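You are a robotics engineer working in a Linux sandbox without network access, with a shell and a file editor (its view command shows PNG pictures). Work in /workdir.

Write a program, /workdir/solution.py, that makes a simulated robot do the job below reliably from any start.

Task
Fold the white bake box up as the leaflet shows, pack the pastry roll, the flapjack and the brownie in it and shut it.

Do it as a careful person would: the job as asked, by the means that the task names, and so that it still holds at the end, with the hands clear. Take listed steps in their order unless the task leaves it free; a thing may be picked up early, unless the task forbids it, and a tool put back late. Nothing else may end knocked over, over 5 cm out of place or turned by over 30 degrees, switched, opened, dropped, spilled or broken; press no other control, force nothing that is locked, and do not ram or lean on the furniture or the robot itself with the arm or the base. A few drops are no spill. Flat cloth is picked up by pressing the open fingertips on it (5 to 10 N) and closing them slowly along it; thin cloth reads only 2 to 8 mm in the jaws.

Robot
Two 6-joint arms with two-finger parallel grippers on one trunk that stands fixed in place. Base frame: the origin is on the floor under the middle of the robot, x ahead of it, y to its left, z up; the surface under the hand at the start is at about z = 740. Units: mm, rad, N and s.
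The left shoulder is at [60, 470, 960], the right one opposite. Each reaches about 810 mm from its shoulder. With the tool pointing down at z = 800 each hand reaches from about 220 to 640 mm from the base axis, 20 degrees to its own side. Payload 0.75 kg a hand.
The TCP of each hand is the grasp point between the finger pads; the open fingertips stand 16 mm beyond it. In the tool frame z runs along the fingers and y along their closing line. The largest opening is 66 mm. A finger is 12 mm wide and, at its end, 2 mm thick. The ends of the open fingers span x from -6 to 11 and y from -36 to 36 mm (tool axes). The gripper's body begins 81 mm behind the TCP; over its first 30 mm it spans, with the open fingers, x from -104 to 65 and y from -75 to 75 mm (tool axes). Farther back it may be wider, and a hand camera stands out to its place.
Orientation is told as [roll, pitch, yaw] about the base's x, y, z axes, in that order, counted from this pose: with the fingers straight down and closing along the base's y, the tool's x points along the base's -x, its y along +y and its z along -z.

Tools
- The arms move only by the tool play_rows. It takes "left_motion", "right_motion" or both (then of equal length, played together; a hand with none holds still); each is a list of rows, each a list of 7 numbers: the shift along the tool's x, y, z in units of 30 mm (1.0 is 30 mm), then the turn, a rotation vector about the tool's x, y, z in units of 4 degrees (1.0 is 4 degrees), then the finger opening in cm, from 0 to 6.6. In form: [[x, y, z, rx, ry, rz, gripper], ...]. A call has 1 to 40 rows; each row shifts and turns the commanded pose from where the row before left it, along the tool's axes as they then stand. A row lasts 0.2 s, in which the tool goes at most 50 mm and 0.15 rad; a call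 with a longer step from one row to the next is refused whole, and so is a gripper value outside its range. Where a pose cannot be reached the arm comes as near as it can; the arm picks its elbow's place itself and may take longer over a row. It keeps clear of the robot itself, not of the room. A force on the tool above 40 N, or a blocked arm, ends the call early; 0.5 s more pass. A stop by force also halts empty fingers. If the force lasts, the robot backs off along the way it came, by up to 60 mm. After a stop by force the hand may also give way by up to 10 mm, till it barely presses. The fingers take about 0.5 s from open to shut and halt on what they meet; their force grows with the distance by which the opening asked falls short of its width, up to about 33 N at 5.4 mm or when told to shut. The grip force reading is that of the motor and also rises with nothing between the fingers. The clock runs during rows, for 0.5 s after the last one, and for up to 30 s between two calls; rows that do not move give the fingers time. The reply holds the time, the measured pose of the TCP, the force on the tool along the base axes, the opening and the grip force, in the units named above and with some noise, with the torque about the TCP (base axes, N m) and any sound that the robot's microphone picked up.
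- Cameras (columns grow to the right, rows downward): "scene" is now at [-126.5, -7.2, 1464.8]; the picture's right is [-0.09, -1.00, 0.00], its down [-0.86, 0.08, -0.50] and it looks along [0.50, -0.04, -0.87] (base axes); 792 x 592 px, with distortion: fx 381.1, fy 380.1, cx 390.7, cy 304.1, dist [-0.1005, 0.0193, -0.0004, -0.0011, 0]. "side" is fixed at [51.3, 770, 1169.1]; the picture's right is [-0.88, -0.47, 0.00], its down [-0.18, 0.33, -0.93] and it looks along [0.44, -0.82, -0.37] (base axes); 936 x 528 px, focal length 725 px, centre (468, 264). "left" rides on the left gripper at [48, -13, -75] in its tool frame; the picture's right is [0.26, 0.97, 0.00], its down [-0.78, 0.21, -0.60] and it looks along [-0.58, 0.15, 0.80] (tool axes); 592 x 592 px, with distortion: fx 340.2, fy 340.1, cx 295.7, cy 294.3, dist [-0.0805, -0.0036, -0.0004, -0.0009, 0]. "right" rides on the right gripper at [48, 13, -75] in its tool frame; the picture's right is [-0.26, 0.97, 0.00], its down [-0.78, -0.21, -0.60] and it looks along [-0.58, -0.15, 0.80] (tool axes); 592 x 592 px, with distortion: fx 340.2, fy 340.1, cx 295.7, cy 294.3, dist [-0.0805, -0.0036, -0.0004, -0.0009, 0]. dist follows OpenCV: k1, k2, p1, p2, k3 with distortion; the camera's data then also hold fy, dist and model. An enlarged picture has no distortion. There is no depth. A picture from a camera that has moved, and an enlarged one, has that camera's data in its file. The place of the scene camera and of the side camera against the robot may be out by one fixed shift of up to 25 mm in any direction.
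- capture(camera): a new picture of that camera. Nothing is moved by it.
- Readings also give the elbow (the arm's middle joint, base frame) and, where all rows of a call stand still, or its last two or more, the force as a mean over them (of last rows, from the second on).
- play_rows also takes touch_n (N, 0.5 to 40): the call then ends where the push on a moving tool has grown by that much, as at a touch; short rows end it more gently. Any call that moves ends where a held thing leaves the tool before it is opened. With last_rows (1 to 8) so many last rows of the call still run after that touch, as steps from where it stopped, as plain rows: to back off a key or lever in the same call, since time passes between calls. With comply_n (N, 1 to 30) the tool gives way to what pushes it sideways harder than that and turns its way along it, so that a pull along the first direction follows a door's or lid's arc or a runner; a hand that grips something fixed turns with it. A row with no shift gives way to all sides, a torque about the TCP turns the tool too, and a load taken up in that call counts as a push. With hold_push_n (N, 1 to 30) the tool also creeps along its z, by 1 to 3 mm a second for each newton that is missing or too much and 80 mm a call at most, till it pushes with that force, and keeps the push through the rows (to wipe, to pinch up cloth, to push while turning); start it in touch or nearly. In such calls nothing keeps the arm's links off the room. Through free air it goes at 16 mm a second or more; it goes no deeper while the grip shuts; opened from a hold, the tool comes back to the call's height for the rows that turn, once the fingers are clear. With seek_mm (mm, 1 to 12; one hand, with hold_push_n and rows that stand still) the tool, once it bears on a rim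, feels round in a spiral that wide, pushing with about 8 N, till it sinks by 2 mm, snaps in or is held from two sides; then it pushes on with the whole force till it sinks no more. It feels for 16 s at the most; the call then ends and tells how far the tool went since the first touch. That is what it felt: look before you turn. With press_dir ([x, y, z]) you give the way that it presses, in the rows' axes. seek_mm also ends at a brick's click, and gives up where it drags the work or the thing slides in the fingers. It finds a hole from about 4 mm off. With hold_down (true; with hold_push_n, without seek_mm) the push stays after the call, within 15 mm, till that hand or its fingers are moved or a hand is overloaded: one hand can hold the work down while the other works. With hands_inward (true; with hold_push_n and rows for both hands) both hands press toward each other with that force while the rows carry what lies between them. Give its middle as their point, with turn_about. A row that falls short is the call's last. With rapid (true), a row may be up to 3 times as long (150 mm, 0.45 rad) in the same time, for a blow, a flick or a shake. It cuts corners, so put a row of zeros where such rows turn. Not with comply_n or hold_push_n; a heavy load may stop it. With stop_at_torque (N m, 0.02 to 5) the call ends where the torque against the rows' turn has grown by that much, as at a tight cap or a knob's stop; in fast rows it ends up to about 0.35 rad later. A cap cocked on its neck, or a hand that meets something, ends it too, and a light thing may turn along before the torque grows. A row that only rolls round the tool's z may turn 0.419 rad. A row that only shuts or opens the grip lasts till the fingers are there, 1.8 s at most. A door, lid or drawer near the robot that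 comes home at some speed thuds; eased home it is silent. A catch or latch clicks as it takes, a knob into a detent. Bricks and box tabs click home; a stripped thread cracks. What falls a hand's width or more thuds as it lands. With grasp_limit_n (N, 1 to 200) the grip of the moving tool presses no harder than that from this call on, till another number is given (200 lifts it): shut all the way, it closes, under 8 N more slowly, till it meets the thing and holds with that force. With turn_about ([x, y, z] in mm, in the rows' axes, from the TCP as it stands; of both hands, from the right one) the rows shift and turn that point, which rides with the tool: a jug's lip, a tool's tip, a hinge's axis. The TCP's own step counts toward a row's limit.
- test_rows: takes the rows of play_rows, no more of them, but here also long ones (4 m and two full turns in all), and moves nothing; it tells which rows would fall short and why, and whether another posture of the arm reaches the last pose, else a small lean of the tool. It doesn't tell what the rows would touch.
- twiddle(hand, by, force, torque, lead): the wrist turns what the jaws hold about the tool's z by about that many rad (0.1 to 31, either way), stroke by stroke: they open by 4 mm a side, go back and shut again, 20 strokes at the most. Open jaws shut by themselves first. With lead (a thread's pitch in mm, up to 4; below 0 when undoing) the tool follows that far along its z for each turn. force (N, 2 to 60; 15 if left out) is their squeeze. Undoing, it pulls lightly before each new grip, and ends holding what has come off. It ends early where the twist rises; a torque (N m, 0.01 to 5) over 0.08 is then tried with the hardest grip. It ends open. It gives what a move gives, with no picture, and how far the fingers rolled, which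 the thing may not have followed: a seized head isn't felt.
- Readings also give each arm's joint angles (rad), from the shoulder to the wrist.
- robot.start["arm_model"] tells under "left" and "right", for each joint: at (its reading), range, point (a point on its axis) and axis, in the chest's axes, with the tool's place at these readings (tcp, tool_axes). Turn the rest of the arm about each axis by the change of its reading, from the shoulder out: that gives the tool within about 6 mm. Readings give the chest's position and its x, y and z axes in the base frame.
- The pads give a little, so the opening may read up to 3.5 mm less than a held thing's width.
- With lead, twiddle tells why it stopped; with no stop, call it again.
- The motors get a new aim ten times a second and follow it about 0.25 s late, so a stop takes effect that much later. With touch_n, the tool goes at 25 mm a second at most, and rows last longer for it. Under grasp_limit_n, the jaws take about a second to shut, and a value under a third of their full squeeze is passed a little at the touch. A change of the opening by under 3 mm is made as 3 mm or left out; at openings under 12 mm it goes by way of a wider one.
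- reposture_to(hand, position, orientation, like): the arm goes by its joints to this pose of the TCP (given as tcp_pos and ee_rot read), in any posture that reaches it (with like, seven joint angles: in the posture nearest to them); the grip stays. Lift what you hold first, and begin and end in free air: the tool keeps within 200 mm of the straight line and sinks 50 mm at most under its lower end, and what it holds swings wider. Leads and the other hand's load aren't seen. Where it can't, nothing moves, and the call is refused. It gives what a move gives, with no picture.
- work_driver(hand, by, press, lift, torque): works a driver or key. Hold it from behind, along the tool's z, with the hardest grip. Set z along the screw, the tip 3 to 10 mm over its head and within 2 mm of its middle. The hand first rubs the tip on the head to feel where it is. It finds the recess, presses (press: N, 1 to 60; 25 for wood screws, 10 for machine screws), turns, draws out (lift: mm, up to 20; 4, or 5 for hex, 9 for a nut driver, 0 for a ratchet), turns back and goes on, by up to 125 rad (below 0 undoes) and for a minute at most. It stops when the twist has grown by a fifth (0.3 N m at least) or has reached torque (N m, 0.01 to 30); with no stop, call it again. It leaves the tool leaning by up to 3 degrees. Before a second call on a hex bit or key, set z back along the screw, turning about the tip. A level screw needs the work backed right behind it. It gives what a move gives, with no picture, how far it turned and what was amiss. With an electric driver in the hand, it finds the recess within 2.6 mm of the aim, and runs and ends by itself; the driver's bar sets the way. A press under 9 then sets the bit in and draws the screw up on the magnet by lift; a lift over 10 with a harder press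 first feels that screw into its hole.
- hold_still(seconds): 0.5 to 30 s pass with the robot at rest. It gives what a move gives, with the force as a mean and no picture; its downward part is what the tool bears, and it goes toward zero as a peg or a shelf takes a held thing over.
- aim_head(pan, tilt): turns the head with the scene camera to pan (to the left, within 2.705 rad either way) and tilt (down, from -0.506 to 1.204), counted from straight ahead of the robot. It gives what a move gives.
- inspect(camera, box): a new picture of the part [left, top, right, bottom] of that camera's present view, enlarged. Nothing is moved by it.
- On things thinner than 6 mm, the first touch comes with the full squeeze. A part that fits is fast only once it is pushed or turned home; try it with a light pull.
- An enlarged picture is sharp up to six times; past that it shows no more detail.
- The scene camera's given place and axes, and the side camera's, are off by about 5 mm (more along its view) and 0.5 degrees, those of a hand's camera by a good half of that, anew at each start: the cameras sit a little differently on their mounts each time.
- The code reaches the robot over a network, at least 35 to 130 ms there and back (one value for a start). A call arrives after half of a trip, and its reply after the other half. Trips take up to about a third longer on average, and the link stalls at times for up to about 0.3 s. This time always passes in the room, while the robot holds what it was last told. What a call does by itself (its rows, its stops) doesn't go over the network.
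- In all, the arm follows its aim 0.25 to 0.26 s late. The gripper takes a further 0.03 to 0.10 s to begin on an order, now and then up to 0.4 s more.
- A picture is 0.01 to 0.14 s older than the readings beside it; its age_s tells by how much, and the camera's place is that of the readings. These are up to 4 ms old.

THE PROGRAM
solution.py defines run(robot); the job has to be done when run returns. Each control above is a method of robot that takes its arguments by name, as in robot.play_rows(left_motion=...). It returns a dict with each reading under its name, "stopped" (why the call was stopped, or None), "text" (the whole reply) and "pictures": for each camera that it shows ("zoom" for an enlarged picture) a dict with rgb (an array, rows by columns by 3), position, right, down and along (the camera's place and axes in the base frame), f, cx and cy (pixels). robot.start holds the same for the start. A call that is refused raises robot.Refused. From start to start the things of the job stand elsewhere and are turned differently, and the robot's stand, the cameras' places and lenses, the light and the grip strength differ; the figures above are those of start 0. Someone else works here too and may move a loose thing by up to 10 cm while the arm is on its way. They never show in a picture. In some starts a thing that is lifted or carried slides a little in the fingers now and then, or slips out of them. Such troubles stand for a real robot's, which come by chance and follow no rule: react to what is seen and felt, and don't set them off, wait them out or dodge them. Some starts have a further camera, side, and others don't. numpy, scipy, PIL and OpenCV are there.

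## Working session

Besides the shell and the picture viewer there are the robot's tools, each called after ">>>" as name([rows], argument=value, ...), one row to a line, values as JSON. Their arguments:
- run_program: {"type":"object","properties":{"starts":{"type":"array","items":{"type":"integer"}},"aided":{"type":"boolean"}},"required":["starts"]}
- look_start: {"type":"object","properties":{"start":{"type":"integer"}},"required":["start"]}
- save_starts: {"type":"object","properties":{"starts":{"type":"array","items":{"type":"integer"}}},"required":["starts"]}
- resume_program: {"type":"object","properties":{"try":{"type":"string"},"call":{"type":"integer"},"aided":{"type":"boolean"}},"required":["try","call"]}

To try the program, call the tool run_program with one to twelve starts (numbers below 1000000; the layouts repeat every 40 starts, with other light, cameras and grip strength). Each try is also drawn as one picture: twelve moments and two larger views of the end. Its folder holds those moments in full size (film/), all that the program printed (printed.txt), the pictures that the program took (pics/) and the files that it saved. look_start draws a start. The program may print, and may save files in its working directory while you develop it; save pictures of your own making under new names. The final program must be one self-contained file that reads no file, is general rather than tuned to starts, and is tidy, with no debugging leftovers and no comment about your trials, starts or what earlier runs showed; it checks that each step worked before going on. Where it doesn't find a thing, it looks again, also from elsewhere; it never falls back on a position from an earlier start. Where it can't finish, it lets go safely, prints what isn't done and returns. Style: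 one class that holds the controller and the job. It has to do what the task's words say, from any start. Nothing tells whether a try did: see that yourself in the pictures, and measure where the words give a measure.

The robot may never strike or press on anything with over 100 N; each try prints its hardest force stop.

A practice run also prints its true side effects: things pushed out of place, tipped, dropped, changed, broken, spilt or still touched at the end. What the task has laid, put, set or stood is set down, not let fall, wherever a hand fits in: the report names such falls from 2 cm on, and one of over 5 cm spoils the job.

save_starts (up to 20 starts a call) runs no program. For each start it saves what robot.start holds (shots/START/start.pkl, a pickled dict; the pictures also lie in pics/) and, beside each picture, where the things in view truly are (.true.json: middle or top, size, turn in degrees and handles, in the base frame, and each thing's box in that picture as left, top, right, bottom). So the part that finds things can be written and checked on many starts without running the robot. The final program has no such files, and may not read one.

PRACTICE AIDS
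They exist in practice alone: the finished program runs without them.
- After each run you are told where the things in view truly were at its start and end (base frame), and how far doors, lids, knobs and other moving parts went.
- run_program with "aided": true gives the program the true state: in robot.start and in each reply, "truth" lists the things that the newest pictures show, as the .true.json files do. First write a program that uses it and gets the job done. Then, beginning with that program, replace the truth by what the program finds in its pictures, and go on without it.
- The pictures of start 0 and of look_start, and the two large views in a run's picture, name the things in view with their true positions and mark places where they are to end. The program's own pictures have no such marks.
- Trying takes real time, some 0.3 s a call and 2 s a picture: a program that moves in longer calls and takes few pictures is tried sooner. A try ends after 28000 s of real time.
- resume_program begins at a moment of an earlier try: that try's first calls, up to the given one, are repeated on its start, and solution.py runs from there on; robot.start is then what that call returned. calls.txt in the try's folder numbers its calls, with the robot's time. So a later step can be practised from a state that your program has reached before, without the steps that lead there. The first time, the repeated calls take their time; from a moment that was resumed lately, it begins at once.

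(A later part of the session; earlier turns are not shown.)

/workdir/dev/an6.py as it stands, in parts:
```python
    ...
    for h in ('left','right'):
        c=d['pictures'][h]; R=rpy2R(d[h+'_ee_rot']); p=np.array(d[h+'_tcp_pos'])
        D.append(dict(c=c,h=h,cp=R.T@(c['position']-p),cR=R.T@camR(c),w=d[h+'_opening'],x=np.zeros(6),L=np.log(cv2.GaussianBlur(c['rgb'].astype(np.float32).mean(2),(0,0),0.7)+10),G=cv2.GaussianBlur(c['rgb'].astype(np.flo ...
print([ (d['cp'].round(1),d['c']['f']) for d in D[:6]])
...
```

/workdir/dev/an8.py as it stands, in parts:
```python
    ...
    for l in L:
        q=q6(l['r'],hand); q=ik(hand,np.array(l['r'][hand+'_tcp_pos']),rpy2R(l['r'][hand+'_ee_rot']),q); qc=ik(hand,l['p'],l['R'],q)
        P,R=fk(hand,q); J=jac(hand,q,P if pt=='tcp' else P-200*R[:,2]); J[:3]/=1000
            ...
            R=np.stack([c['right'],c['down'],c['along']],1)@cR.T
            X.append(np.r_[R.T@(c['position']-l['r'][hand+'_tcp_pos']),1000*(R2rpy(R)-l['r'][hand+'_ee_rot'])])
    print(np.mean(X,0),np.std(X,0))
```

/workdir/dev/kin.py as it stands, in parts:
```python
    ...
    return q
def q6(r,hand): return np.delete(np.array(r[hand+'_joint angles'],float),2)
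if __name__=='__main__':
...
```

```bash
cd /workdir; cat > dev/core.py <<'EOF'
import numpy as np, cv2
from scipy.optimize import least_squares
from scipy.spatial.transform import Rotation as Rot

HANDS = ('left', 'right')
SIDE = {'left': -1, 'right': 1}
SHOULDER = {'left': np.array([60., 470, 960]), 'right': np.array([60., -470, 960])}
UPPER, CRANK, FORE, HAND = np.hypot(300, 60), np.arctan2(60, 300), 300., 200.
Q_MIN = np.array([-3.05, -1.81, 0.04, -3.05, -1.83, -3.05])
Q_MAX = np.array([3.05, 1.22, 3.10, 3.05, 2.19, 3.05])
STIFF = np.array([200., 130, 160, 60, 100, 40])
DOWN = np.diag([-1., 1, -1])
FLANGE = np.array([[0, 0, 1.], [0, 1, 0], [-1, 0, 0]])
TIP = np.array([3.8, 0, 16.3])
TABLE = 740.
CARD = 3.
EX, EY, EZ = np.eye(3)

HALF_OUTLINE = [(0, 180), (33, 180), (34, 183), (66, 183), (67, 180), (85.5, 180), (88.6, 126), (92.4, 126),
                (94.6, 129.5), (130.5, 129.5), (140, 110.5), (140, 72), (142, 72), (142, -72), (140, -72),
                (140, -110.5), (130.5, -129.5), (94.6, -129.5), (91.4, -125), (87, -125), (87, -132), (97, -134),
                (110, -146), (122, -163), (129.5, -179), (129.5, -239.5), (87, -255), (87, -263.5), (82, -263.5),
                (70.5, -305.5), (0, -305.5)]
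OUTLINE = np.array(HALF_OUTLINE + [(-x, y) for x, y in HALF_OUTLINE[::-1]], float)


def turn(axis, angle):
    x, y, z = np.asarray(axis, float) / np.linalg.norm(axis)
    k = np.array([[0, -z, y], [z, 0, -x], [-y, x, 0]])
    return np.eye(3) + np.sin(angle) * k + (1 - np.cos(angle)) * k @ k


def rx(a):
    c, s = np.cos(a), np.sin(a)
    return np.array([[1, 0, 0], [0, c, -s], [0, s, c]])


def ry(a):
    c, s = np.cos(a), np.sin(a)
    return np.array([[c, 0, s], [0, 1, 0], [-s, 0, c]])


def rz(a):
    c, s = np.cos(a), np.sin(a)
    return np.array([[c, -s, 0], [s, c, 0], [0, 0, 1]])


def rotvec(m):
    return Rot.from_matrix(m).as_rotvec()


def rotmat(v):
    return Rot.from_rotvec(v).as_matrix()


def unit(v):
    v = np.asarray(v, float)
    return v / (np.linalg.norm(v, axis=-1, keepdims=True) + 1e-12)


def chain(hand, q):
    s, base = SIDE[hand], SHOULDER[hand]
    heading = rz(s * q[0])
    elbow = base + heading @ ry(q[1] + CRANK)[:, 2] * UPPER
    fore = heading @ ry(q[1] + q[2] - np.pi / 2)
    wrist = elbow + fore[:, 0] * FORE
    rolled = fore @ rx(s * q[3])
    bent = rolled @ ry(q[4])
    tool = bent @ rx(s * q[5]) @ FLANGE
    points = np.array([base, base, elbow, wrist, wrist, wrist])
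    axes = np.array([s * EZ, heading[:, 1], heading[:, 1], s * fore[:, 0], rolled[:, 1], s * bent[:, 0]])
    return wrist + tool[:, 2] * HAND, tool, points, axes


def fk(hand, q):
    return chain(hand, q)[:2]


def ik(hand, p, tool, near=None):
    s = SIDE[hand]
    w = p - tool[:, 2] * HAND - SHOULDER[hand]
    heading, r, d = np.arctan2(w[1], w[0]), np.hypot(w[0], w[1]), np.linalg.norm(w)
    if not 60 < d < UPPER + FORE - 0.3:
        return None
    a = np.arctan2(r, w[2]) - np.arccos((UPPER ** 2 + d * d - FORE ** 2) / (2 * UPPER * d))
    f = np.arctan2(UPPER * np.cos(a) - w[2], r - UPPER * np.sin(a))
    m = (rz(heading) @ ry(f)).T @ tool @ FLANGE.T
    q = np.array([s * heading, a - CRANK, f - a + CRANK + np.pi / 2, s * np.arctan2(m[1, 0], -m[2, 0]),
                  np.arccos(np.clip(m[0, 0], -1, 1)), s * np.arctan2(m[0, 1], m[0, 2])])
    if near is None:
        return q
    flipped = q * [1, 1, 1, 1, -1, 1] + [0, 0, 0, np.pi, 0, np.pi]
    return min((near + (x - near + np.pi) % (2 * np.pi) - np.pi for x in (q, flipped)),
               key=lambda x: np.abs(x - near).sum())


def gravity(hand, q):
    _, tool, points, axes = chain(hand, q)
    base, elbow, wrist = points[0], points[2], points[3]
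    torque = np.zeros(6)
    for mass, centre, last in ((0.8, base + 0.6 * (elbow - base), 2), (0.9, elbow + 0.6 * (wrist - elbow), 3),
                               (0.65, wrist + tool @ [-10, 0, 85], 6)):
        arm = (centre - points[:last]) / 1000
        torque[:last] += 9.81 * mass * (axes[:last, 1] * arm[:, 0] - axes[:last, 0] * arm[:, 1])
    return torque


def project(pic, points, pos, axes):
    d = (points - pos) @ axes
    z = np.maximum(d[..., 2], 1.)
    x, y = d[..., 0] / z, d[..., 1] / z
    if 'dist' in pic:
        k1, k2, p1, p2, k3 = pic['dist']
        r = np.minimum(x * x + y * y, 2.5)
        s = 1 + k1 * r + k2 * r * r + k3 * r ** 3
        x, y = x * s + 2 * p1 * x * y + p2 * (r + 2 * x * x), y * s + p1 * (r + 2 * y * y) + 2 * p2 * x * y
    return np.stack([pic['cx'] + pic['f'] * x, pic['cy'] + pic.get('fy', pic['f']) * y], -1)


def told_pose(pic):
    return np.array(pic['position'], float), np.stack([pic['right'], pic['down'], pic['along']], 1).astype(float)


def sample(image, uv):
    uv = uv.astype(np.float32)
    return cv2.remap(image, uv[..., 0], uv[..., 1], cv2.INTER_LINEAR, borderMode=cv2.BORDER_REPLICATE)


def mount(hand):
    s = SIDE[hand]
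    axes = np.array([[-0.2568 * s, -0.7752, -0.5772], [0.9665, -0.206 * s, -0.1534 * s], [0, -0.5973, 0.802]])
    return np.array([47.85, 12.3 * s, -74.6]), Rot.from_matrix(axes).as_matrix()


def image_normals(pic, cam, points, tangents, outward):
    uv = project(pic, points, *cam)
    normal = unit((project(pic, points + 0.1 * tangents, *cam) - uv)[:, ::-1] * [1, -1])
    normal *= np.where(((project(pic, points + 0.1 * outward, *cam) - uv) * normal).sum(1) < 0, -1, 1)[:, None]
    return uv, normal


def peak(score, steps):
    rows = np.arange(len(score))
    k = np.clip(score.argmax(1), 1, score.shape[1] - 2)
    a, b, c = score[rows, k - 1], score[rows, k], score[rows, k + 1]
    shift = np.clip(0.5 * (a - c) / np.minimum(a - 2 * b + c, -1e-6), -0.5, 0.5)
    return steps[k] + shift * (steps[1] - steps[0]), b


def outline_samples(step=6):
    points, tangents = [], []
    for a, b in zip(OUTLINE[:-1], OUTLINE[1:]):
        length = np.linalg.norm(b - a)
        if length > 12:
            for s in np.linspace(4, length - 4, max(1, int((length - 6) / step)) + 1):
                points.append([*(a + (b - a) * s / length), CARD])
                tangents.append([*((b - a) / length), 0])
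    return np.array(points), np.array(tangents), np.cross(EZ, tangents)


def finger_samples(opening):
    points, tangents, outward = [], [], []
    for s in (1, -1):
        h = s * opening / 2
        for a, b, out, n in (([-1.07, h, 16.36], [8.61, h, 16.36], EZ, 6),
                             ([-1.07, h, 16.36], [-15.07, h + s * 3.76, -23.64], -EX, 12),
                             ([8.61, h + s * 2.66, 16.36], [13.81, h + s * 12.88, -8.64], [0, s, 0.4], 10)):
            along = np.subtract(b, a)
            margin = 1.5 / np.linalg.norm(along)
            for u in np.linspace(margin, 1 - margin, n):
                points.append(a + u * along)
                tangents.append(unit(along))
                outward.append(out)
    return np.array(points), np.array(tangents), np.array(outward, float)


class Core:
    def __init__(self, robot):
        self.robot = robot
        self.last = robot.start
        self.calls = 0
        self.offset = {h: np.zeros(6) for h in HANDS}
        self.cam_error = {h: np.zeros(6) for h in (*HANDS, 'scene')}
        self.slide = {h: np.zeros(6) for h in HANDS}
        self.bias = {h: np.zeros((2, 6)) for h in HANDS}
        self.load = {h: np.zeros(3) for h in HANDS}
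        self.grip = {h: 66. for h in HANDS}
        self.sent = {h: self.read_q(h) for h in HANDS}
        self.goal = {h: self.read_q(h) for h in HANDS}
        self.box = None

    def call(self, name, **args):
        self.last = getattr(self.robot, name)(**args)
        self.calls += 1
        return self.last

    # ---- arms
    def read_q(self, hand):
        coarse = np.delete(np.array(self.last[hand + '_joint angles'], float), 2)
        tool = Rot.from_euler('xyz', self.last[hand + '_ee_rot']).as_matrix() @ DOWN
        fine = ik(hand, np.array(self.last[hand + '_tcp_pos'], float), tool, coarse)
        return coarse if fine is None or np.abs(fine - coarse).max() > 0.006 else (fine + coarse) / 2

    def tip_pose(self, hand, q):
        p, tool = fk(hand, q + self.offset[hand])
        return p + tool @ TIP, tool

    def pose(self, hand):
        return self.tip_pose(hand, self.read_q(hand))

    def aim(self, hand):
        return self.tip_pose(hand, self.goal[hand])

    def solve(self, hand, tip, tool, near=None):
        q = ik(hand, tip - tool @ TIP, tool, None if near is None else near + self.offset[hand])
        if q is None:
            return None
        q = q - self.offset[hand]
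        return q if (q > Q_MIN + 0.01).all() and (q < Q_MAX - 0.01).all() else None

    def drive(self, hand, q, slide, load):
        """Joint command under which the arm comes to q, sliding as told and pushing with the given force."""
        g = gravity(hand, q)
        sag = np.array([0, 3.0, 4.0, 15, 0, 0]) * g
        friction = np.array([3.5, 17 + 0.7 * abs(g[1]), 10, 3.5, 4.5, 4.5])
        learnt = (self.bias[hand][0] * (1 - slide) + self.bias[hand][1] * (1 + slide)) / 2
        p, tool, points, axes = chain(hand, q)
        push = np.cross(axes, p + tool @ TIP - points) @ load / 1000 / STIFF
        return np.clip(q + (slide * friction - sag) / 1000 + learnt + push, Q_MIN, Q_MAX)

    def rows(self, hand, steps):
        out = []
        for q, grip, load in steps:
            self.slide[hand] = np.clip(self.slide[hand] + (q - self.goal[hand]) / 0.002, -1, 1)
            command = self.drive(hand, q, self.slide[hand], load)
            (p0, t0), (p1, t1) = fk(hand, self.sent[hand]), fk(hand, command)
            out.append([*(t0.T @ (p1 - p0) / 30), *(np.degrees(rotvec(t0.T @ t1)) / 4), grip / 10])
            self.goal[hand], self.sent[hand], self.grip[hand], self.load[hand] = q, command, grip, load
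        return [[float(x) for x in row] for row in out]

    def play(self, plans, **options):
        count = max(len(steps) for steps in plans.values())
        for first in range(0, count, 40):
            size = min(40, count - first)
            motions = {}
            for hand, steps in plans.items():
                steps = (steps + steps[-1:] * count)[first:first + size]
                motions[hand + '_motion'] = self.rows(hand, steps)
            reply = self.call('play_rows', **motions, **options)
            if reply['stopped']:
                print('STOPPED', reply['stopped'])
                for hand in plans:
                    self.resync(hand)
                return False
        return True

    def resync(self, hand):
        q = self.read_q(hand)
        p, tool = fk(hand, q)
        self.call('reposture_to', hand=hand, position=[float(x) for x in p],
                  orientation=[float(x) for x in Rot.from_matrix(tool @ DOWN).as_euler('xyz')])
        self.sent[hand], self.goal[hand] = q, self.read_q(hand)
        self.slide[hand], self.load[hand] = np.zeros(6), np.zeros(3)

    def plan(self, hand, *points, speed=100, spin=0.45):
        """Steps along straight lines through (tip, tool, grip, load) waypoints; None keeps the last value."""
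        q, grip, load = self.goal[hand], self.grip[hand], self.load[hand]
        tip, tool = self.aim(hand)
        steps = []
        for point in points:
            new = [old if x is None else x for x, old in zip((*point, None, None, None), (tip, tool, grip, load))]
            twist = rotvec(new[1] @ tool.T)
            count = int(np.ceil(max(np.linalg.norm(new[0] - tip) / speed, np.linalg.norm(twist) / spin,
                                    np.linalg.norm(new[3] - load) / 15, 0.1) / 0.2))
            for u in np.arange(1, count + 1) / count:
                q = self.solve(hand, tip + u * (new[0] - tip), rotmat(u * twist) @ tool, q)
                if q is None:
                    raise RuntimeError(f'the {hand} hand cannot reach {np.round(new[0])}')
                steps.append((q, grip + u * (new[2] - grip), load + u * (new[3] - load)))
            tip, tool, grip, load = new
        return steps

    def move(self, hand, *points, speed=100, spin=0.45, **options):
        return self.play({hand: self.plan(hand, *points, speed=speed, spin=spin)}, **options)

    def swing(self, hand, tip, tool, grip=None):
        """Move by the joints, in free air."""
        start, end = self.goal[hand], self.solve(hand, tip, tool)
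        if end is None:
            raise RuntimeError(f'the {hand} hand cannot reach {np.round(tip)}')
        change = np.abs(end - start)
        count = int(max(change @ [700, 650, 500, 200, 220, 0] / 26, change.sum() / 0.1, 1)) + 1
        grip = self.grip[hand] if grip is None else grip
        self.play({hand: [(start + (end - start) * u, grip, np.zeros(3)) for u in np.arange(1, count + 1) / count]})

    def settle(self, hand, tolerance=0.7, tries=4):
        """In free air: take out what friction and sag have left between the aim and the readings."""
        for _ in range(tries):
            error = self.goal[hand] - self.read_q(hand)
            wrong = np.abs(error) * [550, 500, 350, 200, 220, 60] > tolerance
            if not wrong.any():
                return
            slide = self.slide[hand]
            for j in np.flatnonzero(wrong):
                if abs(slide[j]) > 0.9:
                    self.bias[hand][int(slide[j] > 0), j] += np.clip(error[j], -0.015, 0.015)
                slide[j] = np.sign(error[j])
            self.play({hand: [(self.goal[hand], self.grip[hand], self.load[hand])] * 2})

    # ---- cameras
    def picture(self, camera, box=None):
        if box is None:
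            pic = dict(self.call('capture', camera=camera)['pictures'][camera])
        else:
            pic = dict(self.call('inspect', camera=camera, box=[int(x) for x in box])['pictures']['zoom'])
        pic['camera'] = camera
        if camera in HANDS:
            pos, axes = told_pose(pic)
            at, turned = mount(camera)
            tool = Rot.from_matrix(axes @ turned.T).as_matrix()
            pic['q'] = ik(camera, pos - tool @ at, tool, self.read_q(camera))
            pic['opening'] = self.last[camera + '_opening']
        return pic

    def cam_pose(self, pic, offset=None, error=None):
        camera = pic['camera']
        error = self.cam_error[camera] if error is None else error
        if camera == 'scene':
            pos, axes = told_pose(pic)
            return pos + error[:3], rotmat(error[3:]) @ axes
        p, tool = fk(camera, pic['q'] + (self.offset[camera] if offset is None else offset))
        at, turned = mount(camera)
        return p + tool @ (at + error[:3]), tool @ rotmat(error[3:]) @ turned

    def world(self, points, box=None):
        x, y, yaw = self.box if box is None else box
        return np.asarray(points, float) @ rz(yaw).T + [x, y, TABLE]

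    def outline_edges(self, pic, cam, reach):
        """Where the flat blank's outline lies in a picture: (points of the blank, pixels, normals)."""
        if 'smooth' not in pic:
            pic['smooth'] = cv2.GaussianBlur(pic['rgb'].astype(np.float32), (0, 0), 0.8)
        points, tangents, outward = outline_samples()
        spin = rz(self.box[2]).T
        uv, normal = image_normals(pic, cam, self.world(points), tangents @ spin, outward @ spin)
        steps = np.arange(-reach - 6, reach + 6.01, 0.5)
        rgb = sample(pic['smooth'], uv[:, None] + normal[:, None] * steps[:, None])
        blue, tint = rgb[..., 2], (rgb[..., 0] - rgb[..., 2]) / (rgb[..., 0] + rgb[..., 2] + 10)
        score = (blue[:, 10:-14] - blue[:, 14:-10]) * (tint[:, 24:] - tint[:, 6:-18] > 0.1)
        shift, strength = peak(score, steps[12:-12])
        found = uv + normal * shift[:, None]
        height, width = pic['rgb'].shape[:2]
        good = (strength > 8) & (found > 4).all(1) & (found < [width - 5, height - 5]).all(1)
        good &= (self.world(points) - cam[0]) @ cam[1][:, 2] > 30
        return points[good], found[good], normal[good]

    def lock_outline(self, pic, cam, reaches=(40, 25, 12, 6, 3)):
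        """Free fit of a camera's pose to the flat blank; gives the edge points that agree."""
        for reach in reaches:
            points, found, normal = self.outline_edges(pic, cam, reach)
            if len(points) < 25:
                return None
            places = self.world(points)
            centre = places.mean(0)

            def moved(x):
                spin = rotmat(x[3:] / 200)
                return centre + spin @ (cam[0] - centre) + x[:3], spin @ cam[1]

            fit = least_squares(lambda x: np.r_[((project(pic, places, *moved(x)) - found) * normal).sum(1),
                                                x * 0.01 * reach], np.zeros(6), loss='cauchy', f_scale=reach / 6)
            cam = moved(fit.x)
        good = np.abs(fit.fun[:-6]) < 0.8
        if good.sum() < 40 or good.mean() < 0.7:
            return None
        return dict(pic=pic, points=points[good], found=found[good], normal=normal[good], cam=cam)

    def lock_fingers(self, hand, pics):
        """Edge points of the open fingers in the hand's camera."""
        grey = np.max([cv2.GaussianBlur(p['rgb'].astype(np.float32).mean(2), (0, 0), 0.7) for p in pics], 0)
        dark = np.percentile(grey, 10)
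        grey = np.minimum(grey, 2 * dark + 60)
        points, tangents, outward = finger_samples(pics[0]['opening'])
        at, turned = mount(hand)
        pic, error = pics[0], np.zeros(3)
        for reach in (30, 18, 8, 4, 3):
            uv, normal = image_normals(pic, (at + error, turned), points, tangents, outward)
            steps = np.arange(-reach - 1, reach + 1.01, 0.25)
            line = sample(grey, uv[:, None] + normal[:, None] * steps[:, None])
            shift, strength = peak(line[:, 8:] - line[:, :-8], steps[4:-4])
            found, good = uv + normal * shift[:, None], strength > 12
            fit = least_squares(lambda x: np.r_[((project(pic, points, at + x, turned) - found) * normal).sum(1) * good,
                                                x * 0.03 * reach], error, loss='cauchy', f_scale=reach / 6)
            error = fit.x
        good &= np.abs(fit.fun[:-3]) < 1.2
        return dict(pic=pic, points=points[good], found=found[good], normal=normal[good])

    def adjust(self, views, fingers):
        """Joint offsets, camera mounts and the blank's place that explain all views together."""
        def misfit(view, places, cam):
            return ((project(view['pic'], places, *cam) - view['found']) * view['normal']).sum(1)

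        def split(x):
            return ({'left': x[0:6], 'right': x[6:12]}, {'left': x[12:18], 'right': x[18:24], 'scene': x[24:30]},
                    x[30:33])

        spread = np.r_[[0.015, 0.015, 0.015, 0.05, 0.03, 0.05] * 2, ([3.] * 3 + [0.004] * 3) * 2,
                       [15.] * 3, [0.01] * 3, 100, 100, 1]
        start = np.r_[self.offset['left'], self.offset['right'], self.cam_error['left'], self.cam_error['right'],
                      self.cam_error['scene'], self.box]
        prior = np.r_[np.zeros(30), self.box]

        def residuals(y):
            offset, error, box = split(y * spread + prior)
            out = []
            for view in views:
                camera = view['pic']['camera']
                cam = self.cam_pose(view['pic'], offset.get(camera), error[camera])
                out.append(misfit(view, self.world(view['points'], box), cam) / 2)
            for hand, view in fingers.items():
                at, turned = mount(hand)
                out.append(misfit(view, view['points'], (at + error[hand][:3], rotmat(error[hand][3:]) @ turned)))
            return np.concatenate(out + [y])

        fit = least_squares(residuals, (start - prior) / spread, loss='soft_l1', f_scale=1.5, max_nfev=25)
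        self.offset, self.cam_error, self.box = split(fit.x * spread + prior)
        ends = np.cumsum([len(v['points']) for v in views])
        return [2 * np.sqrt(np.mean(r ** 2)) for r in np.split(fit.fun, ends)[:-1]]
EOF
cat > dev/lab.py <<'EOF'
import pickle, os
from core import *
np.set_printoptions(precision=1,suppress=True,linewidth=200)
D=np.radians
SHORT={'right side':'R','left side':'L','front wall':'F','wall top':'T','inner wall':'I','back wall':'B','lid':'Lid','lid flap':'Flap','right lid wing':'RW','left lid wing':'LW','right front ear':'RF','left front ear':'LF','right back ear':'RB','left back ear':'LB'}
class LabMixin:
    def truth(self):
        return {t['name']:t for t in self.last.get('truth',[])}
    def true_box(self):
        T=self.truth(); b=T['white bake box']; c=np.array(b['centre'][:2]); 
        ref={'right side':(-91.5,0),'left side':(91.5,0),'front wall':(0,74),'back wall':(0,-74)}
        A=[(0,0)];B=[c]
        for k,v in ref.items():
            if 'white bake box '+k in T: A.append(v);B.append(T['white bake box '+k]['pivot'][:2])
        A=np.array(A,float);B=np.array(B,float); a=A-A.mean(0); bb=B-B.mean(0)
        yaw=np.arctan2((a[:,0]*bb[:,1]-a[:,1]*bb[:,0]).sum(),(a*bb).sum()) if len(A)>1 else D(b['yaw']-180)
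        y2=D(b['yaw']); y2=yaw+(y2-yaw+np.pi/2)%np.pi-np.pi/2
        return np.array([*(B.mean(0)-rz(yaw)[:2,:2]@A.mean(0)),(yaw+y2)/2])
    def say(self,tag,*hands):
        T=self.truth(); s=f'[{self.calls}] {tag}:'
        b=T.get('white bake box')
        if b: s+=f" box {[int(x) for x in b['centre']]} {b['yaw']:.0f} t{b['tilt']}"
        s+=' '+' '.join(f"{v}{T['white bake box '+k]['now']:.0f}" for k,v in SHORT.items() if 'white bake box '+k in T and abs(T['white bake box '+k]['now'])>0.6)
        for h in hands:
            p,R=self.pose(h); a,_=self.aim(h); B=rz(self.box[2])
            s+=f" | {h[0]} tip {B.T@(p-self.world([0,0,0]))} e {B.T@(p-a)} w{self.last[h+'_opening']:.0f} g{self.last[h+'_finger_force']:.0f}"
        for l in self.last.get('text','').split('\n'):
            if 'sound' in l or 'heard' in l or 'micro' in l: s+=' '+l
        print(s)
    def save(self,name):
        d={k:v for k,v in self.__dict__.items() if k not in('robot','last')}
        pickle.dump(d,open(name+'.pkl','wb')); print('saved',name,'at call',self.calls)
    def restore(self,path):
        self.__dict__.update(pickle.load(open(path,'rb')))
    def snap(self,camera='scene',centre=(0,0,20),size=170):
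        if not hasattr(self,'full'): self.full={}
        if camera not in self.full:
            p=self.picture(camera); self.full[camera]={k:v for k,v in p.items() if k!='rgb'}
        p=self.full[camera]; pos,ax=told_pose(p); c=self.world(centre); u=project(p,c,pos,ax); r=size*p['f']/np.linalg.norm(c-pos)
        W,H=(792,592) if camera=='scene' else (936,528); a=H/W
        return self.picture(camera,[max(0,u[0]-r),max(0,u[1]-r*a),min(W,u[0]+r),min(H,u[1]+r*a)])
    def tool(self,yaw,lean=0,toward=0):
        """box-frame tool: yaw of closing line from box y; hand leans by lean toward azimuth 'toward' (deg)"""
        return rz(self.box[2])@turn([-np.sin(D(toward)),np.cos(D(toward)),0],D(lean))@rz(D(yaw))@DOWN
    def park(self,h):
        self.swing(h,np.array([330.,-SIDE[h]*470,930]),DOWN)
    def calibrate(self,hands=HANDS):
        self.box=self.true_box(); views=[];fingers={}
        for h in HANDS: self.resync(h)
        for h in HANDS: self.park(h)
        c=self.world([0,-60,0]); self.call('aim_head',pan=float(np.arctan2(c[1],c[0]+110)),tilt=0.9)
        pic=self.snap(centre=(0,-60,0),size=300); v=self.lock_outline(pic,self.cam_pose(pic)); views.append(v)
        for h in hands:
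            s=SIDE[h]; pics=[]; az=np.degrees(np.arctan2(*(SHOULDER[h]-c)[1::-1])-self.box[2])
            for (x,y,z),yaw,lean,to in [((-60,-40,190),0,0,0),((-70,-40,130),0,30,az+40),((-30,-60,140),90*s,25,az),((-40,30,120),45*s,35,az-50),((-20,0,150),-60*s,30,az),((-60,20,100),20*s,20,az+90),((-60,0,110),-20*s,40,az+10)]:
                tip=self.world([x,y+(70 if h=='left' else 0),z]); R=self.tool(yaw,lean,to)
                if self.solve(h,tip,R) is None: print('skip',h,x,y,z); continue
                self.swing(h,tip,R); e0=self.pose(h)[0]-self.aim(h)[0]; self.settle(h); pic=self.picture(h); pics.append(pic)
                v=self.lock_outline(pic,self.cam_pose(pic)); print(h,e0,self.pose(h)[0]-self.aim(h)[0],self.calls,v and len(v['points']))
                if v: views.append(v)
            fingers[h]=self.lock_fingers(h,pics); self.park(h)
        print('rms',np.round(self.adjust(views,fingers),2).tolist(),[len(f['points']) for f in fingers.values()])
        for h in hands: print(h,'off',np.degrees(self.offset[h]),'cam',self.cam_error[h][:3],np.degrees(self.cam_error[h][3:]),'bias',(self.bias[h]*1000).round().tolist())
        print('scene',self.cam_error['scene'][:3],np.degrees(self.cam_error['scene'][3:]),'box',self.box*[1,1,57.3],'true',self.true_box()*[1,1,57.3])
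class Lab(LabMixin,Core): pass
EOF
cat > solution.py <<'EOF'
import sys; sys.path.insert(0,'/workdir/dev')
from lab import *
def run(robot):
    j=Lab(robot); j.calibrate(); j.snap('side'); j.save('cal')
EOF
```

```text
(no output)
```

>>> run_program(starts=[16], aided=true)

```text
start 16: the program crashed; ended at 53 s after 17 calls; force stops 0; side effects: none; picture: runs/006_start16/film.png
truly, at the start (base frame, mm): white bake box middle [400.0, -53.0, 741.0], turned -178.0 degrees; pastry roll middle [580.0, 286.0, 758.0], turned -76.0 degrees; white bake box inside top [400.0, -55.0, 743.0], turned -178.0 degrees; flapjack middle [506.0, 273.0, 755.0], turned -85.0 degrees; brownie middle [429.0, 260.0, 756.0], turned -72.0 degrees; white bake box right side middle [283.0, -56.0, 741.0], turned to 0.0 degrees (shut 90.0, open 0.0); white bake box back wall middle [403.0, -153.0, 741.0], turned to -0.0 degrees (shut 90.0, open 0.0); white bake box right back ear middle [286.0, -156.0, 741.0], turned to 0.0 degrees (shut 90.0, open 0.0); white bake box front wall middle [397.0, 47.0, 741.0], turned to -0.0 degrees (shut 90.0, open 0.0); white bake box right front ear middle [280.0, 43.0, 741.0], turned to -0.0 degrees (shut 90.0, open 0.0); white bake box wall top middle [396.0, 75.0, 741.0], turned to -0.0 degrees (shut 90.0, open 0.0); white bake box left side middle [517.0, -50.0, 741.0], turned to 0.0 degrees (shut 90.0, open 0.0); white bake box inner wall middle [396.0, 104.0, 741.0], turned to -0.0 degrees (shut 90.0, open 0.0); baking sheet middle [506.0, 273.0, 744.0], turned -80.0 degrees; white bake box left back ear middle [520.0, -149.0, 741.0], turned to 0.0 degrees (shut 90.0, open 0.0); white bake box lid middle [405.0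, -247.0, 741.0], turned to 0.0 degrees (shut 90.0, open 0.0)
truly, at the end (base frame, mm): white bake box middle [400.0, -53.0, 741.0], turned -178.0 degrees; pastry roll middle [580.0, 286.0, 758.0], turned -76.0 degrees; white bake box inside top [400.0, -55.0, 743.0], turned -178.0 degrees; flapjack middle [506.0, 273.0, 755.0], turned -85.0 degrees; brownie middle [429.0, 260.0, 756.0], turned -72.0 degrees; white bake box right side middle [283.0, -56.0, 741.0], turned to 0.0 degrees (shut 90.0, open 0.0); white bake box front wall middle [397.0, 47.0, 741.0], turned to -0.0 degrees (shut 90.0, open 0.0); white bake box right front ear middle [280.0, 43.0, 741.0], turned to -0.0 degrees (shut 90.0, open 0.0); white bake box wall top middle [396.0, 75.0, 741.0], turned to -0.0 degrees (shut 90.0, open 0.0); white bake box inner wall middle [396.0, 104.0, 741.0], turned to -0.0 degrees (shut 90.0, open 0.0); white bake box back wall middle [403.0, -153.0, 741.0], turned to -0.0 degrees (shut 90.0, open 0.0); white bake box right back ear middle [286.0, -156.0, 741.0], turned to 0.0 degrees (shut 90.0, open 0.0); white bake box lid flap middle [408.0, -337.0, 741.0], turned to 0.0 degrees (shut 90.0, open 0.0); white bake box left side middle [517.0, -50.0, 741.0], turned to 0.0 degrees (shut 90.0, open 0.0); white bake box left front ear middle [514.0, 50.0, 741.0], turned to -0.0 degrees (shut 90.0, open 0.0); white bake box left back ear middle [520.0, -149.0, 741.0], turned to 0.0 degrees (shut 90.0, open 0.0)
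truly, parts that move: white bake box right side turns from 90 (shut) to 0 (open) degrees: 0 at the start, 0 to 0 on the way, 0 at the end; white bake box back wall turns from 90 (shut) to 0 (open) degrees: -0 at the start, -0 to -0 on the way, -0 at the end; white bake box right back ear turns from 90 (shut) to 0 (open) degrees: 0 at the start, 0 to 0 on the way, 0 at the end; white bake box front wall turns from 90 (shut) to 0 (open) degrees: -0 at the start, -0 to -0 on the way, -0 at the end; white bake box right front ear turns from 90 (shut) to 0 (open) degrees: -0 at the start, -0 to -0 on the way, -0 at the end; white bake box wall top turns from 90 (shut) to 0 (open) degrees: -0 at the start, -0 to -0 on the way, -0 at the end; white bake box left side turns from 90 (shut) to 0 (open) degrees: 0 at the start, 0 to 0 on the way, 0 at the end; white bake box inner wall turns from 90 (shut) to 0 (open) degrees: -0 at the start, -0 to -0 on the way, -0 at the end
Traceback (most recent call last):
  File "solution.py", line 4, in run
    j=Lab(robot); j.calibrate(); j.snap('side'); j.save('cal')
                  ~~~~~~~~~~~^^
  File "/workdir/dev/lab.py", line 58, in calibrate
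    self.swing(h,tip,R); e0=self.pose(h)[0]-self.aim(h)[0]; self.settle(h); pic=self.picture(h); pics.append(pic)
                                                                                ~~~~~~~~~~~~^^^
  File "/workdir/dev/core.py", line 321, in picture
    pic['q'] = ik(camera, pos - tool @ at, tool, self.read_q(camera))
                                                 ~~~~~~~~~~~^^^^^^^^
  File "/workdir/dev/core.py", line 199, in read_q
    coarse = np.delete(np.array(self.last[hand + '_joint angles'], float), 2)
                                ~~~~~~~~~^^^^^^^^^^^^^^^^^^^^^^^^
KeyError: 'left_joint angles'
```

```bash
cd /workdir; python3 - <<'EOF'
s=open('dev/core.py').read()
s=s.replace("""        self.last = getattr(self.robot, name)(**args)
        self.calls += 1
        return self.last""","""        reply = getattr(self.robot, name)(**args)
        self.last = {**self.last, **reply}
        self.calls += 1
        return reply""")
open('dev/core.py','w').write(s)
EOF
cat > solution.py <<'EOF'
import sys; sys.path.insert(0,'/workdir/dev')
from lab import *
def run(robot):
    j=Lab(robot); j.calibrate(); j.snap('side'); j.snap(); j.move('right',(None,)); j.save('cal')
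    W=j.world; dn=np.array([0,0,-1.]); Z=np.zeros(3)
    R=j.tool(30,35,110)
    j.swing('left',W([30,30,40]),R,0); j.settle('left'); j.move('left',(W([30,30,3]),),(None,None,None,6*dn),speed=40); j.say('hold','left')
    R=j.tool(90,55,180); s=-np.sign(R[2,1]); w=40; off=-s*w/2*R[:,1]
    j.swing('right',W([-152,0,100])+off,R,w); j.move('right',(W([-152,0,15])+off,)); j.settle('right'); j.say('pre','right')
    print('off',rz(j.box[2]).T@off)
    j.move('right',(W([-152,0,1])+off,),(None,None,None,2*dn),speed=20); j.say('down','right'); j.snap('side',(-140,0,10),60); j.save('down')
    for x in (-144,-140,-136,-132,-128):
        j.move('right',(W([x,0,1])+off,),speed=20); j.say(f'x{x}','right')
    j.snap('side',(-140,0,10),60); j.picture('right'); j.say('pic')
    for x,z in ((-127,4),(-125,8),(-122,14),(-118,20)):
        j.move('right',(W([x,0,z])+off,None,None,Z),speed=20); j.say(f'x{x} z{z}','right','left')
    j.snap('side',(-140,0,10),60); j.snap(); j.say('pic'); j.move('right',(None,)); j.save('a')
EOF
```

```text
(no output)
```

>>> run_program(starts=[16], aided=true)

```text
start 16: the program ran to its end; ended at 290 s after 133 calls; force stops 0; side effects: bake box is still touched; picture: runs/007_start16/film.png
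truly, at the start (base frame, mm): white bake box middle [400.0, -53.0, 741.0], turned -178.0 degrees; pastry roll middle [580.0, 286.0, 758.0], turned -76.0 degrees; white bake box inside top [400.0, -55.0, 743.0], turned -178.0 degrees; flapjack middle [506.0, 273.0, 755.0], turned -85.0 degrees; brownie middle [429.0, 260.0, 756.0], turned -72.0 degrees; white bake box right side middle [283.0, -56.0, 741.0], turned to 0.0 degrees (shut 90.0, open 0.0); white bake box back wall middle [403.0, -153.0, 741.0], turned to -0.0 degrees (shut 90.0, open 0.0); white bake box right back ear middle [286.0, -156.0, 741.0], turned to 0.0 degrees (shut 90.0, open 0.0); white bake box front wall middle [397.0, 47.0, 741.0], turned to -0.0 degrees (shut 90.0, open 0.0); white bake box right front ear middle [280.0, 43.0, 741.0], turned to -0.0 degrees (shut 90.0, open 0.0); white bake box wall top middle [396.0, 75.0, 741.0], turned to -0.0 degrees (shut 90.0, open 0.0); white bake box left side middle [517.0, -50.0, 741.0], turned to 0.0 degrees (shut 90.0, open 0.0); white bake box inner wall middle [396.0, 104.0, 741.0], turned to -0.0 degrees (shut 90.0, open 0.0); baking sheet middle [506.0, 273.0, 744.0], turned -80.0 degrees; white bake box left back ear middle [520.0, -149.0, 741.0], turned to 0.0 degrees (shut 90.0, open 0.0); white bake box lid middle [405.0, -247.0, 741.0], turned to 0.0 degrees (shut 90.0, open 0.0)
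truly, at the end (base frame, mm): white bake box middle [402.0, -56.0, 741.0], turned -179.0 degrees; pastry roll middle [580.0, 286.0, 758.0], turned -76.0 degrees; white bake box inside top [402.0, -57.0, 743.0], turned -179.0 degrees; flapjack middle [506.0, 273.0, 755.0], turned -85.0 degrees; brownie middle [429.0, 260.0, 756.0], turned -72.0 degrees; white bake box front wall middle [400.0, 44.0, 741.0], turned to 0.0 degrees (shut 90.0, open 0.0); white bake box wall top middle [399.0, 73.0, 742.0], turned to -0.0 degrees (shut 90.0, open 0.0); white bake box left side middle [519.0, -53.0, 741.0], turned to 0.0 degrees (shut 90.0, open 0.0); white bake box left front ear middle [517.0, 47.0, 742.0], turned to 0.0 degrees (shut 90.0, open 0.0); white bake box inner wall middle [398.0, 101.0, 742.0], turned to -0.0 degrees (shut 90.0, open 0.0); white bake box back wall middle [405.0, -155.0, 741.0], turned to 0.0 degrees (shut 90.0, open 0.0); white bake box right side middle [285.0, -59.0, 741.0], turned to 0.0 degrees (shut 90.0, open 0.0); white bake box right front ear middle [283.0, 41.0, 742.0], turned to 0.0 degrees (shut 90.0, open 0.0); white bake box left back ear middle [522.0, -152.0, 741.0], turned to 0.0 degrees (shut 90.0, open 0.0); white bake box right back ear middle [288.0, -158.0, 741.0], turned to 0.0 degrees (shut 90.0, open 0.0); white bake box lid middle [407.0, -250.0, 742.0], turned to -0.0 degrees (shut 90.0, open 0.0)
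truly, parts that move: white bake box right side turns from 90 (shut) to 0 (open) degrees: 0 at the start, 0 to 0 on the way, 0 at the end; white bake box back wall turns from 90 (shut) to 0 (open) degrees: -0 at the start, -0 to -0 on the way, 0 at the end; white bake box right back ear turns from 90 (shut) to 0 (open) degrees: 0 at the start, 0 to 0 on the way, 0 at the end; white bake box front wall turns from 90 (shut) to 0 (open) degrees: -0 at the start, -0 to -0 on the way, 0 at the end; white bake box right front ear turns from 90 (shut) to 0 (open) degrees: -0 at the start, -0 to -0 on the way, 0 at the end; white bake box wall top turns from 90 (shut) to 0 (open) degrees: -0 at the start, -0 to -0 on the way, -0 at the end; white bake box left side turns from 90 (shut) to 0 (open) degrees: 0 at the start, 0 to 0 on the way, 0 at the end; white bake box inner wall turns from 90 (shut) to 0 (open) degrees: -0 at the start, -0 to -0 on the way, -0 at the end

left [ 1.5 -1.  -0.8] [0.2 0.5 0.6] 46 83
left [1.3 0.2 1.1] [ 0.6  0.4 -0.1] 52 96
right [1.7 2.2 1.4] [ 0.   1.1 -0.7] 61 145
right [-1.2 -0.  -1.4] [-0.7  0.2  0.8] 67 112
right [-0.4 -2.4 -0.4] [-0.6 -1.5 -1.9] 73 103
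right [-0.5 -2.6 -0.9] [-0.  -0.3 -1.6] 79 74
right [-0.2 -0.6 -2. ] [0.7 0.4 1. ] 85 118
right [-0.1  0.8  0.4] [-2.3  1.8 -0.6] 91 114
right [-1.8 -2.5  0.5] [-0.7  0.8  1.3] 97 97
rms [0.22, 0.29, 0.6, 0.33, 0.32, 0.45, 0.31, 0.32, 0.33, 0.44, 0.54, 0.6, 0.61, 0.61, 0.27] [56, 56]
left off [-0.5 -0.2 -0.   1.4  0.7 -1.6] cam [ 3.3 -1.1 -2.5] [-0.1 -0.3 -0.1] bias [[4.0, -5.0, 14.0, -22.0, -1.0, 1.0], [2.0, -8.0, 8.0, -9.0, -5.0, 31.0]]
right off [ 0.6 -0.1  0.3 -1.1 -1.   2. ] cam [1.  1.  0.4] [-0.  -0.1 -0.2] bias [[1.0, 2.0, 12.0, -3.0, -1.0, 0.0], [2.0, -7.0, 7.0, -15.0, -11.0, 15.0]]
scene [ -7.1 -19.  -11.5] [-0.  -0.4  0.1] box [398.7 -54.    1.8] true [400.  -53.    1.8]
saved cal at call 103
[110] hold: box [401, -54, 741] -178 t0  | l tip [30.7 29.6  3.5] e [ 0.7 -0.4  0.5] w0 g22
[117] pre: box [402, -55, 741] -179 t0  | r tip [-139.7    2.7  104.2] e [ 0.8  2.7 72.8] w40 g0
off [11.5 -0.  16.4]
[118] down: box [402, -55, 741] -179 t0  | r tip [-139.7    2.7  104.1] e [ 0.8  2.7 86.8] w40 g0
saved down at call 119
[120] x-144: box [402, -55, 741] -179 t0  | r tip [-139.8    2.6  103.7] e [-7.3  2.6 86.3] w40 g0
[121] x-140: box [402, -56, 741] -179 t0  | r tip [-139.1    2.8  103.5] e [-10.6   2.8  86.1] w40 g0
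[122] x-136: box [402, -56, 741] -179 t0  | r tip [-136.     2.7  103.6] e [-11.5   2.7  86.2] w40 g0
[123] x-132: box [402, -56, 741] -179 t0  | r tip [-131.2    1.9  103.4] e [-10.7   1.9  86. ] w40 g0
[124] x-128: box [402, -56, 741] -179 t0  | r tip [-127.1    1.8  103.4] e [-10.6   1.8  86.1] w40 g0
[126] pic: box [402, -56, 741] -179 t0 
[127] x-127 z4: box [402, -56, 741] -179 t0  | r tip [-126.4    0.7  126.9] e [-10.9   0.7 106.5] w40 g0 | l tip [32.2 28.   4.4] e [ 2.2 -2.   1.4] w0 g22
[128] x-125 z8: box [402, -56, 741] -179 t0  | r tip [-128.6   -9.6  126. ] e [-15.1  -9.6 101.7] w40 g0 | l tip [32.2 28.   4.4] e [ 2.2 -2.   1.4] w0 g23
[129] x-122 z14: box [402, -56, 741] -179 t0  | r tip [-126.8  -12.5  128. ] e [-16.2 -12.5  97.6] w40 g0 | l tip [32.3 28.   4.4] e [ 2.3 -2.   1.4] w0 g22
[130] x-118 z20: box [402, -56, 741] -179 t0  | r tip [-121.8  -14.   134.2] e [-15.3 -14.   97.8] w40 g0 | l tip [32.4 27.9  4.5] e [ 2.4 -2.1  1.5] w0 g22
[132] pic: box [402, -56, 741] -179 t0 
saved a at call 133
```

```bash
cd /workdir; ls runs/007_start16/film runs/007_start16/pics | tr '\n' ' '; tail -32 runs/007_start16/calls.txt | tr '\n' ';'; python3 -c "
from PIL import Image; import glob
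print(Image.open(sorted(glob.glob('runs/007_start16/film/*'))[-1]).size, Image.open('runs/007_start16/film.png').size)"
```

```text
runs/007_start16/film: 00_0s.png 01_26s.png 02_37s.png 03_62s.png 04_84s.png 05_106s.png 06_145s.png 07_162s.png 08_192s.png 09_231s.png 10_258s.png 11_290s.png  runs/007_start16/pics: 000_left.json 000_left.png 000_right.json 000_right.png 000_scene.json 000_scene.png 000_side.json 000_side.png 011_scene.json 011_scene.png 012_zoom.json 012_zoom.png 023_left.json 023_left.png 032_left.json 032_left.png 039_left.json 039_left.png 046_left.json 046_left.png 051_left.json 051_left.png 058_left.json 058_left.png 065_left.json 065_left.png 077_right.json 077_right.png 084_right.json 084_right.png 091_right.json 091_right.png 098_right.json 098_right.png 105_right.json 105_right.png 112_right.json 112_right.png 119_right.json 119_right.png 123_side.json 123_side.png 124_zoom.json 124_zoom.png 125_zoom.json 125_zoom.png 145_zoom.json 145_zoom.png 151_zoom.json 151_zoom.png 152_right.json 152_right.png 157_zoom.json 157_zoom.png 158_zoom.json 158_zoom.png 102 235.6 s inspect;103 236.4 s play_rows;104 245.0 s play_rows;105 252.3 s play_rows;106 253.3 s play_rows;107 254.4 s play_rows;108 255.4 s play_rows;109 256.4 s play_rows;110 258.5 s play_rows;111 267.1 s play_rows;112 274.7 s play_rows;113 275.6 s play_rows;114 276.4 s play_rows;115 277.2 s play_rows;116 278.1 s play_rows;117 278.9 s play_rows;118 279.7 s play_rows;119 279.9 s inspect;120 280.7 s play_rows;121 281.8 s play_rows;122 282.6 s play_rows;123 283.4 s play_rows;124 284.4 s play_rows;125 284.6 s inspect;126 284.7 s capture;127 285.6 s play_rows;128 286.6 s play_rows;129 287.6 s play_rows;130 288.6 s play_rows;131 288.8 s inspect;132 288.9 s inspect;133 289.8 s play_rows;(640, 400) (1280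, 1000)
```

View /workdir/runs/007_start16/film.png

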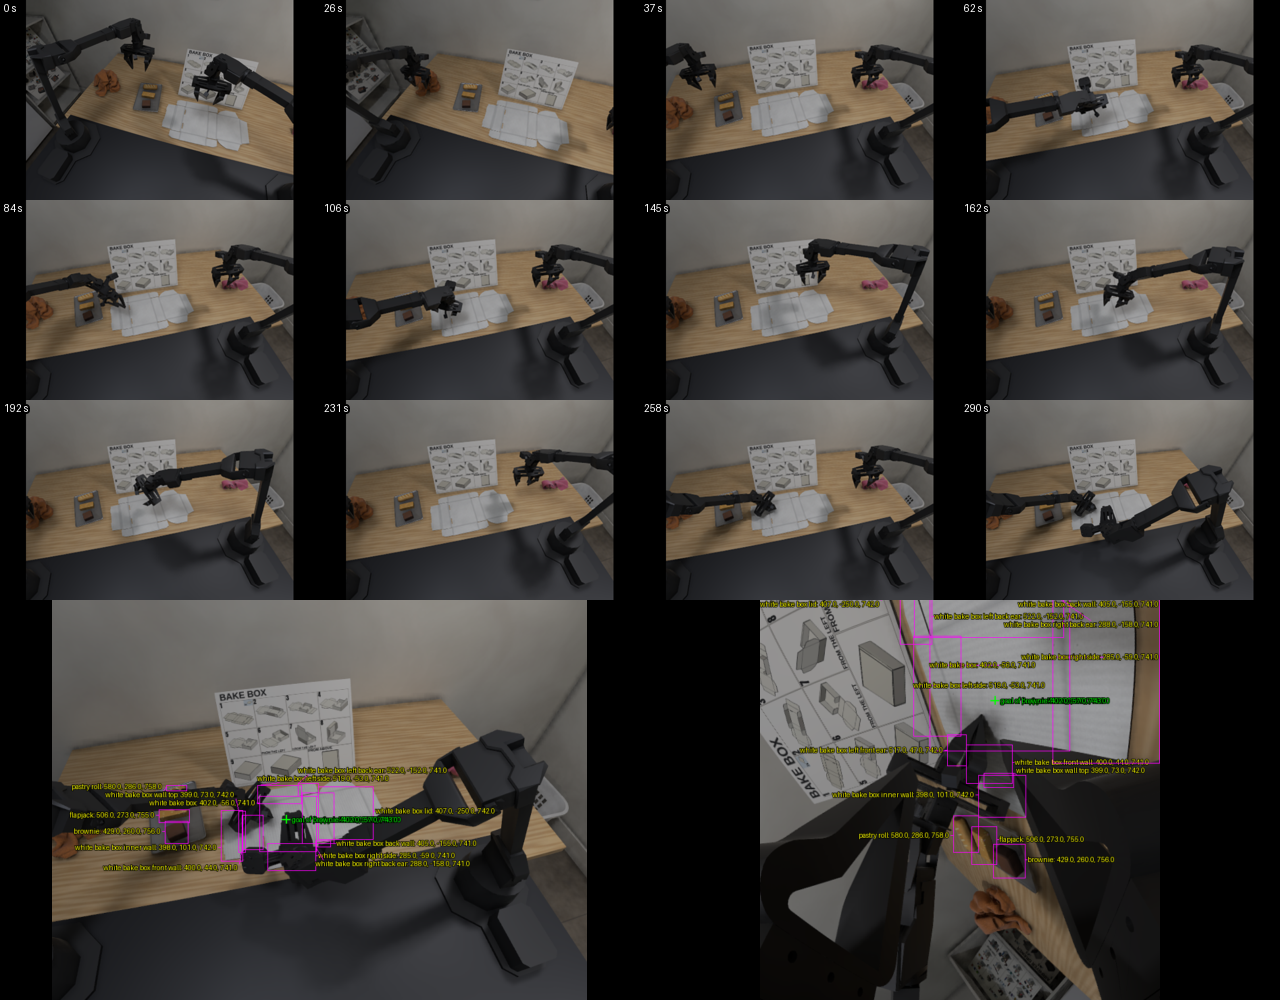

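```bash
cd /workdir; cat > dev/an9.py <<'EOF'
import pickle,sys; sys.path.insert(0,'dev')
from core import *
np.set_printoptions(precision=1,suppress=True,linewidth=200)
d=pickle.load(open('shots/0/start.pkl','rb'))
def ray(c,u,v):
    pos,ax=told_pose(c); K=np.array([[c['f'],0,c['cx']],[0,c.get('fy',c['f']),c['cy']],[0,0,1]])
    xy=cv2.undistortPoints(np.array([[[u,v]]],float),K,np.array(c.get('dist',[0.]*5),float))[0,0]
    return pos,unit(ax@[*xy,1])
def atz(c,u,v,z): p,r=ray(c,u,v); return p+r*(z-p[2])/r[2]
S=d['pictures']['scene'];T=d['pictures']['side']
g=S['rgb'].astype(float).mean(2)
for u in (200,300,400,500):
    v=320+np.argmax(g[320:380,u]-g[321:381,u])+.5; print(u,v,[atz(S,u,v,z) for z in (740,800,820)])
g=T['rgb'].astype(float).mean(2)
for v in (260,350,450,520):
    u=500+np.argmax((T['rgb'][v,500:745,0].astype(int)-T['rgb'][v,503:748,0])*(T['rgb'][v,503:748,0]<50))+1.5; print(u,v,[atz(T,u,v,z) for z in (740,800,820)])
def tri(a,b):
    (p,r),(q,s)=ray(S,*a),ray(T,*b); t=np.linalg.lstsq(np.stack([r,-s],1),q-p,rcond=None)[0]; return p+r*t[0],q+s*t[1]
print('leaflet',tri((303,82),(233,105)),tri((487,72),(413,69)),tri((320,213),(325,297)),tri((484,201),(485,225)))
EOF
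python3 dev/an9.py
```

```text
200 350.5 [array([212.9, 364.7, 740. ]), array([184.8, 333.9, 800. ]), array([175.4, 323.6, 820. ])]
300 343.5 [array([212. , 152.5, 740. ]), array([183.9, 139.2, 800. ]), array([174.6, 134.8, 820. ])]
400 324.5 [array([238.1, -59.5, 740. ]), array([207.9, -55.1, 800. ]), array([197.8, -53.7, 820. ])]
500 328.5 [array([ 209.2, -271.5,  740. ]), array([ 181.4, -249.7,  800. ]), array([ 172.1, -242.4,  820. ])]
713.5 260 [array([ 212.4, -369.7,  740. ]), array([ 189.9, -210.3,  800. ]), array([ 182.4, -157.2,  820. ])]
629.5 350 [array([245.4, -14. , 740. ]), array([218.2,  95.6, 800. ]), array([209.2, 132.1, 820. ])]
599.5 450 [array([213.4, 195.4, 740. ]), array([190.7, 275.8, 800. ]), array([183.2, 302.5, 820. ])]
555.5 520 [array([215.1, 305.7, 740. ]), array([192.2, 370.6, 800. ]), array([184.6, 392.3, 820. ])]
leaflet (array([ 720.7,  112.3, 1007.7]), array([ 725.8,  115.2, 1017.9])) (array([ 724.9, -303.6, 1010.2]), array([ 728.4, -302.2, 1015.9])) (array([565. , 111. , 751.7]), array([601.7, 120.4, 788.8])) (array([ 581.6, -317.7,  741. ]), array([ 595.8, -315.6,  753.9]))
```

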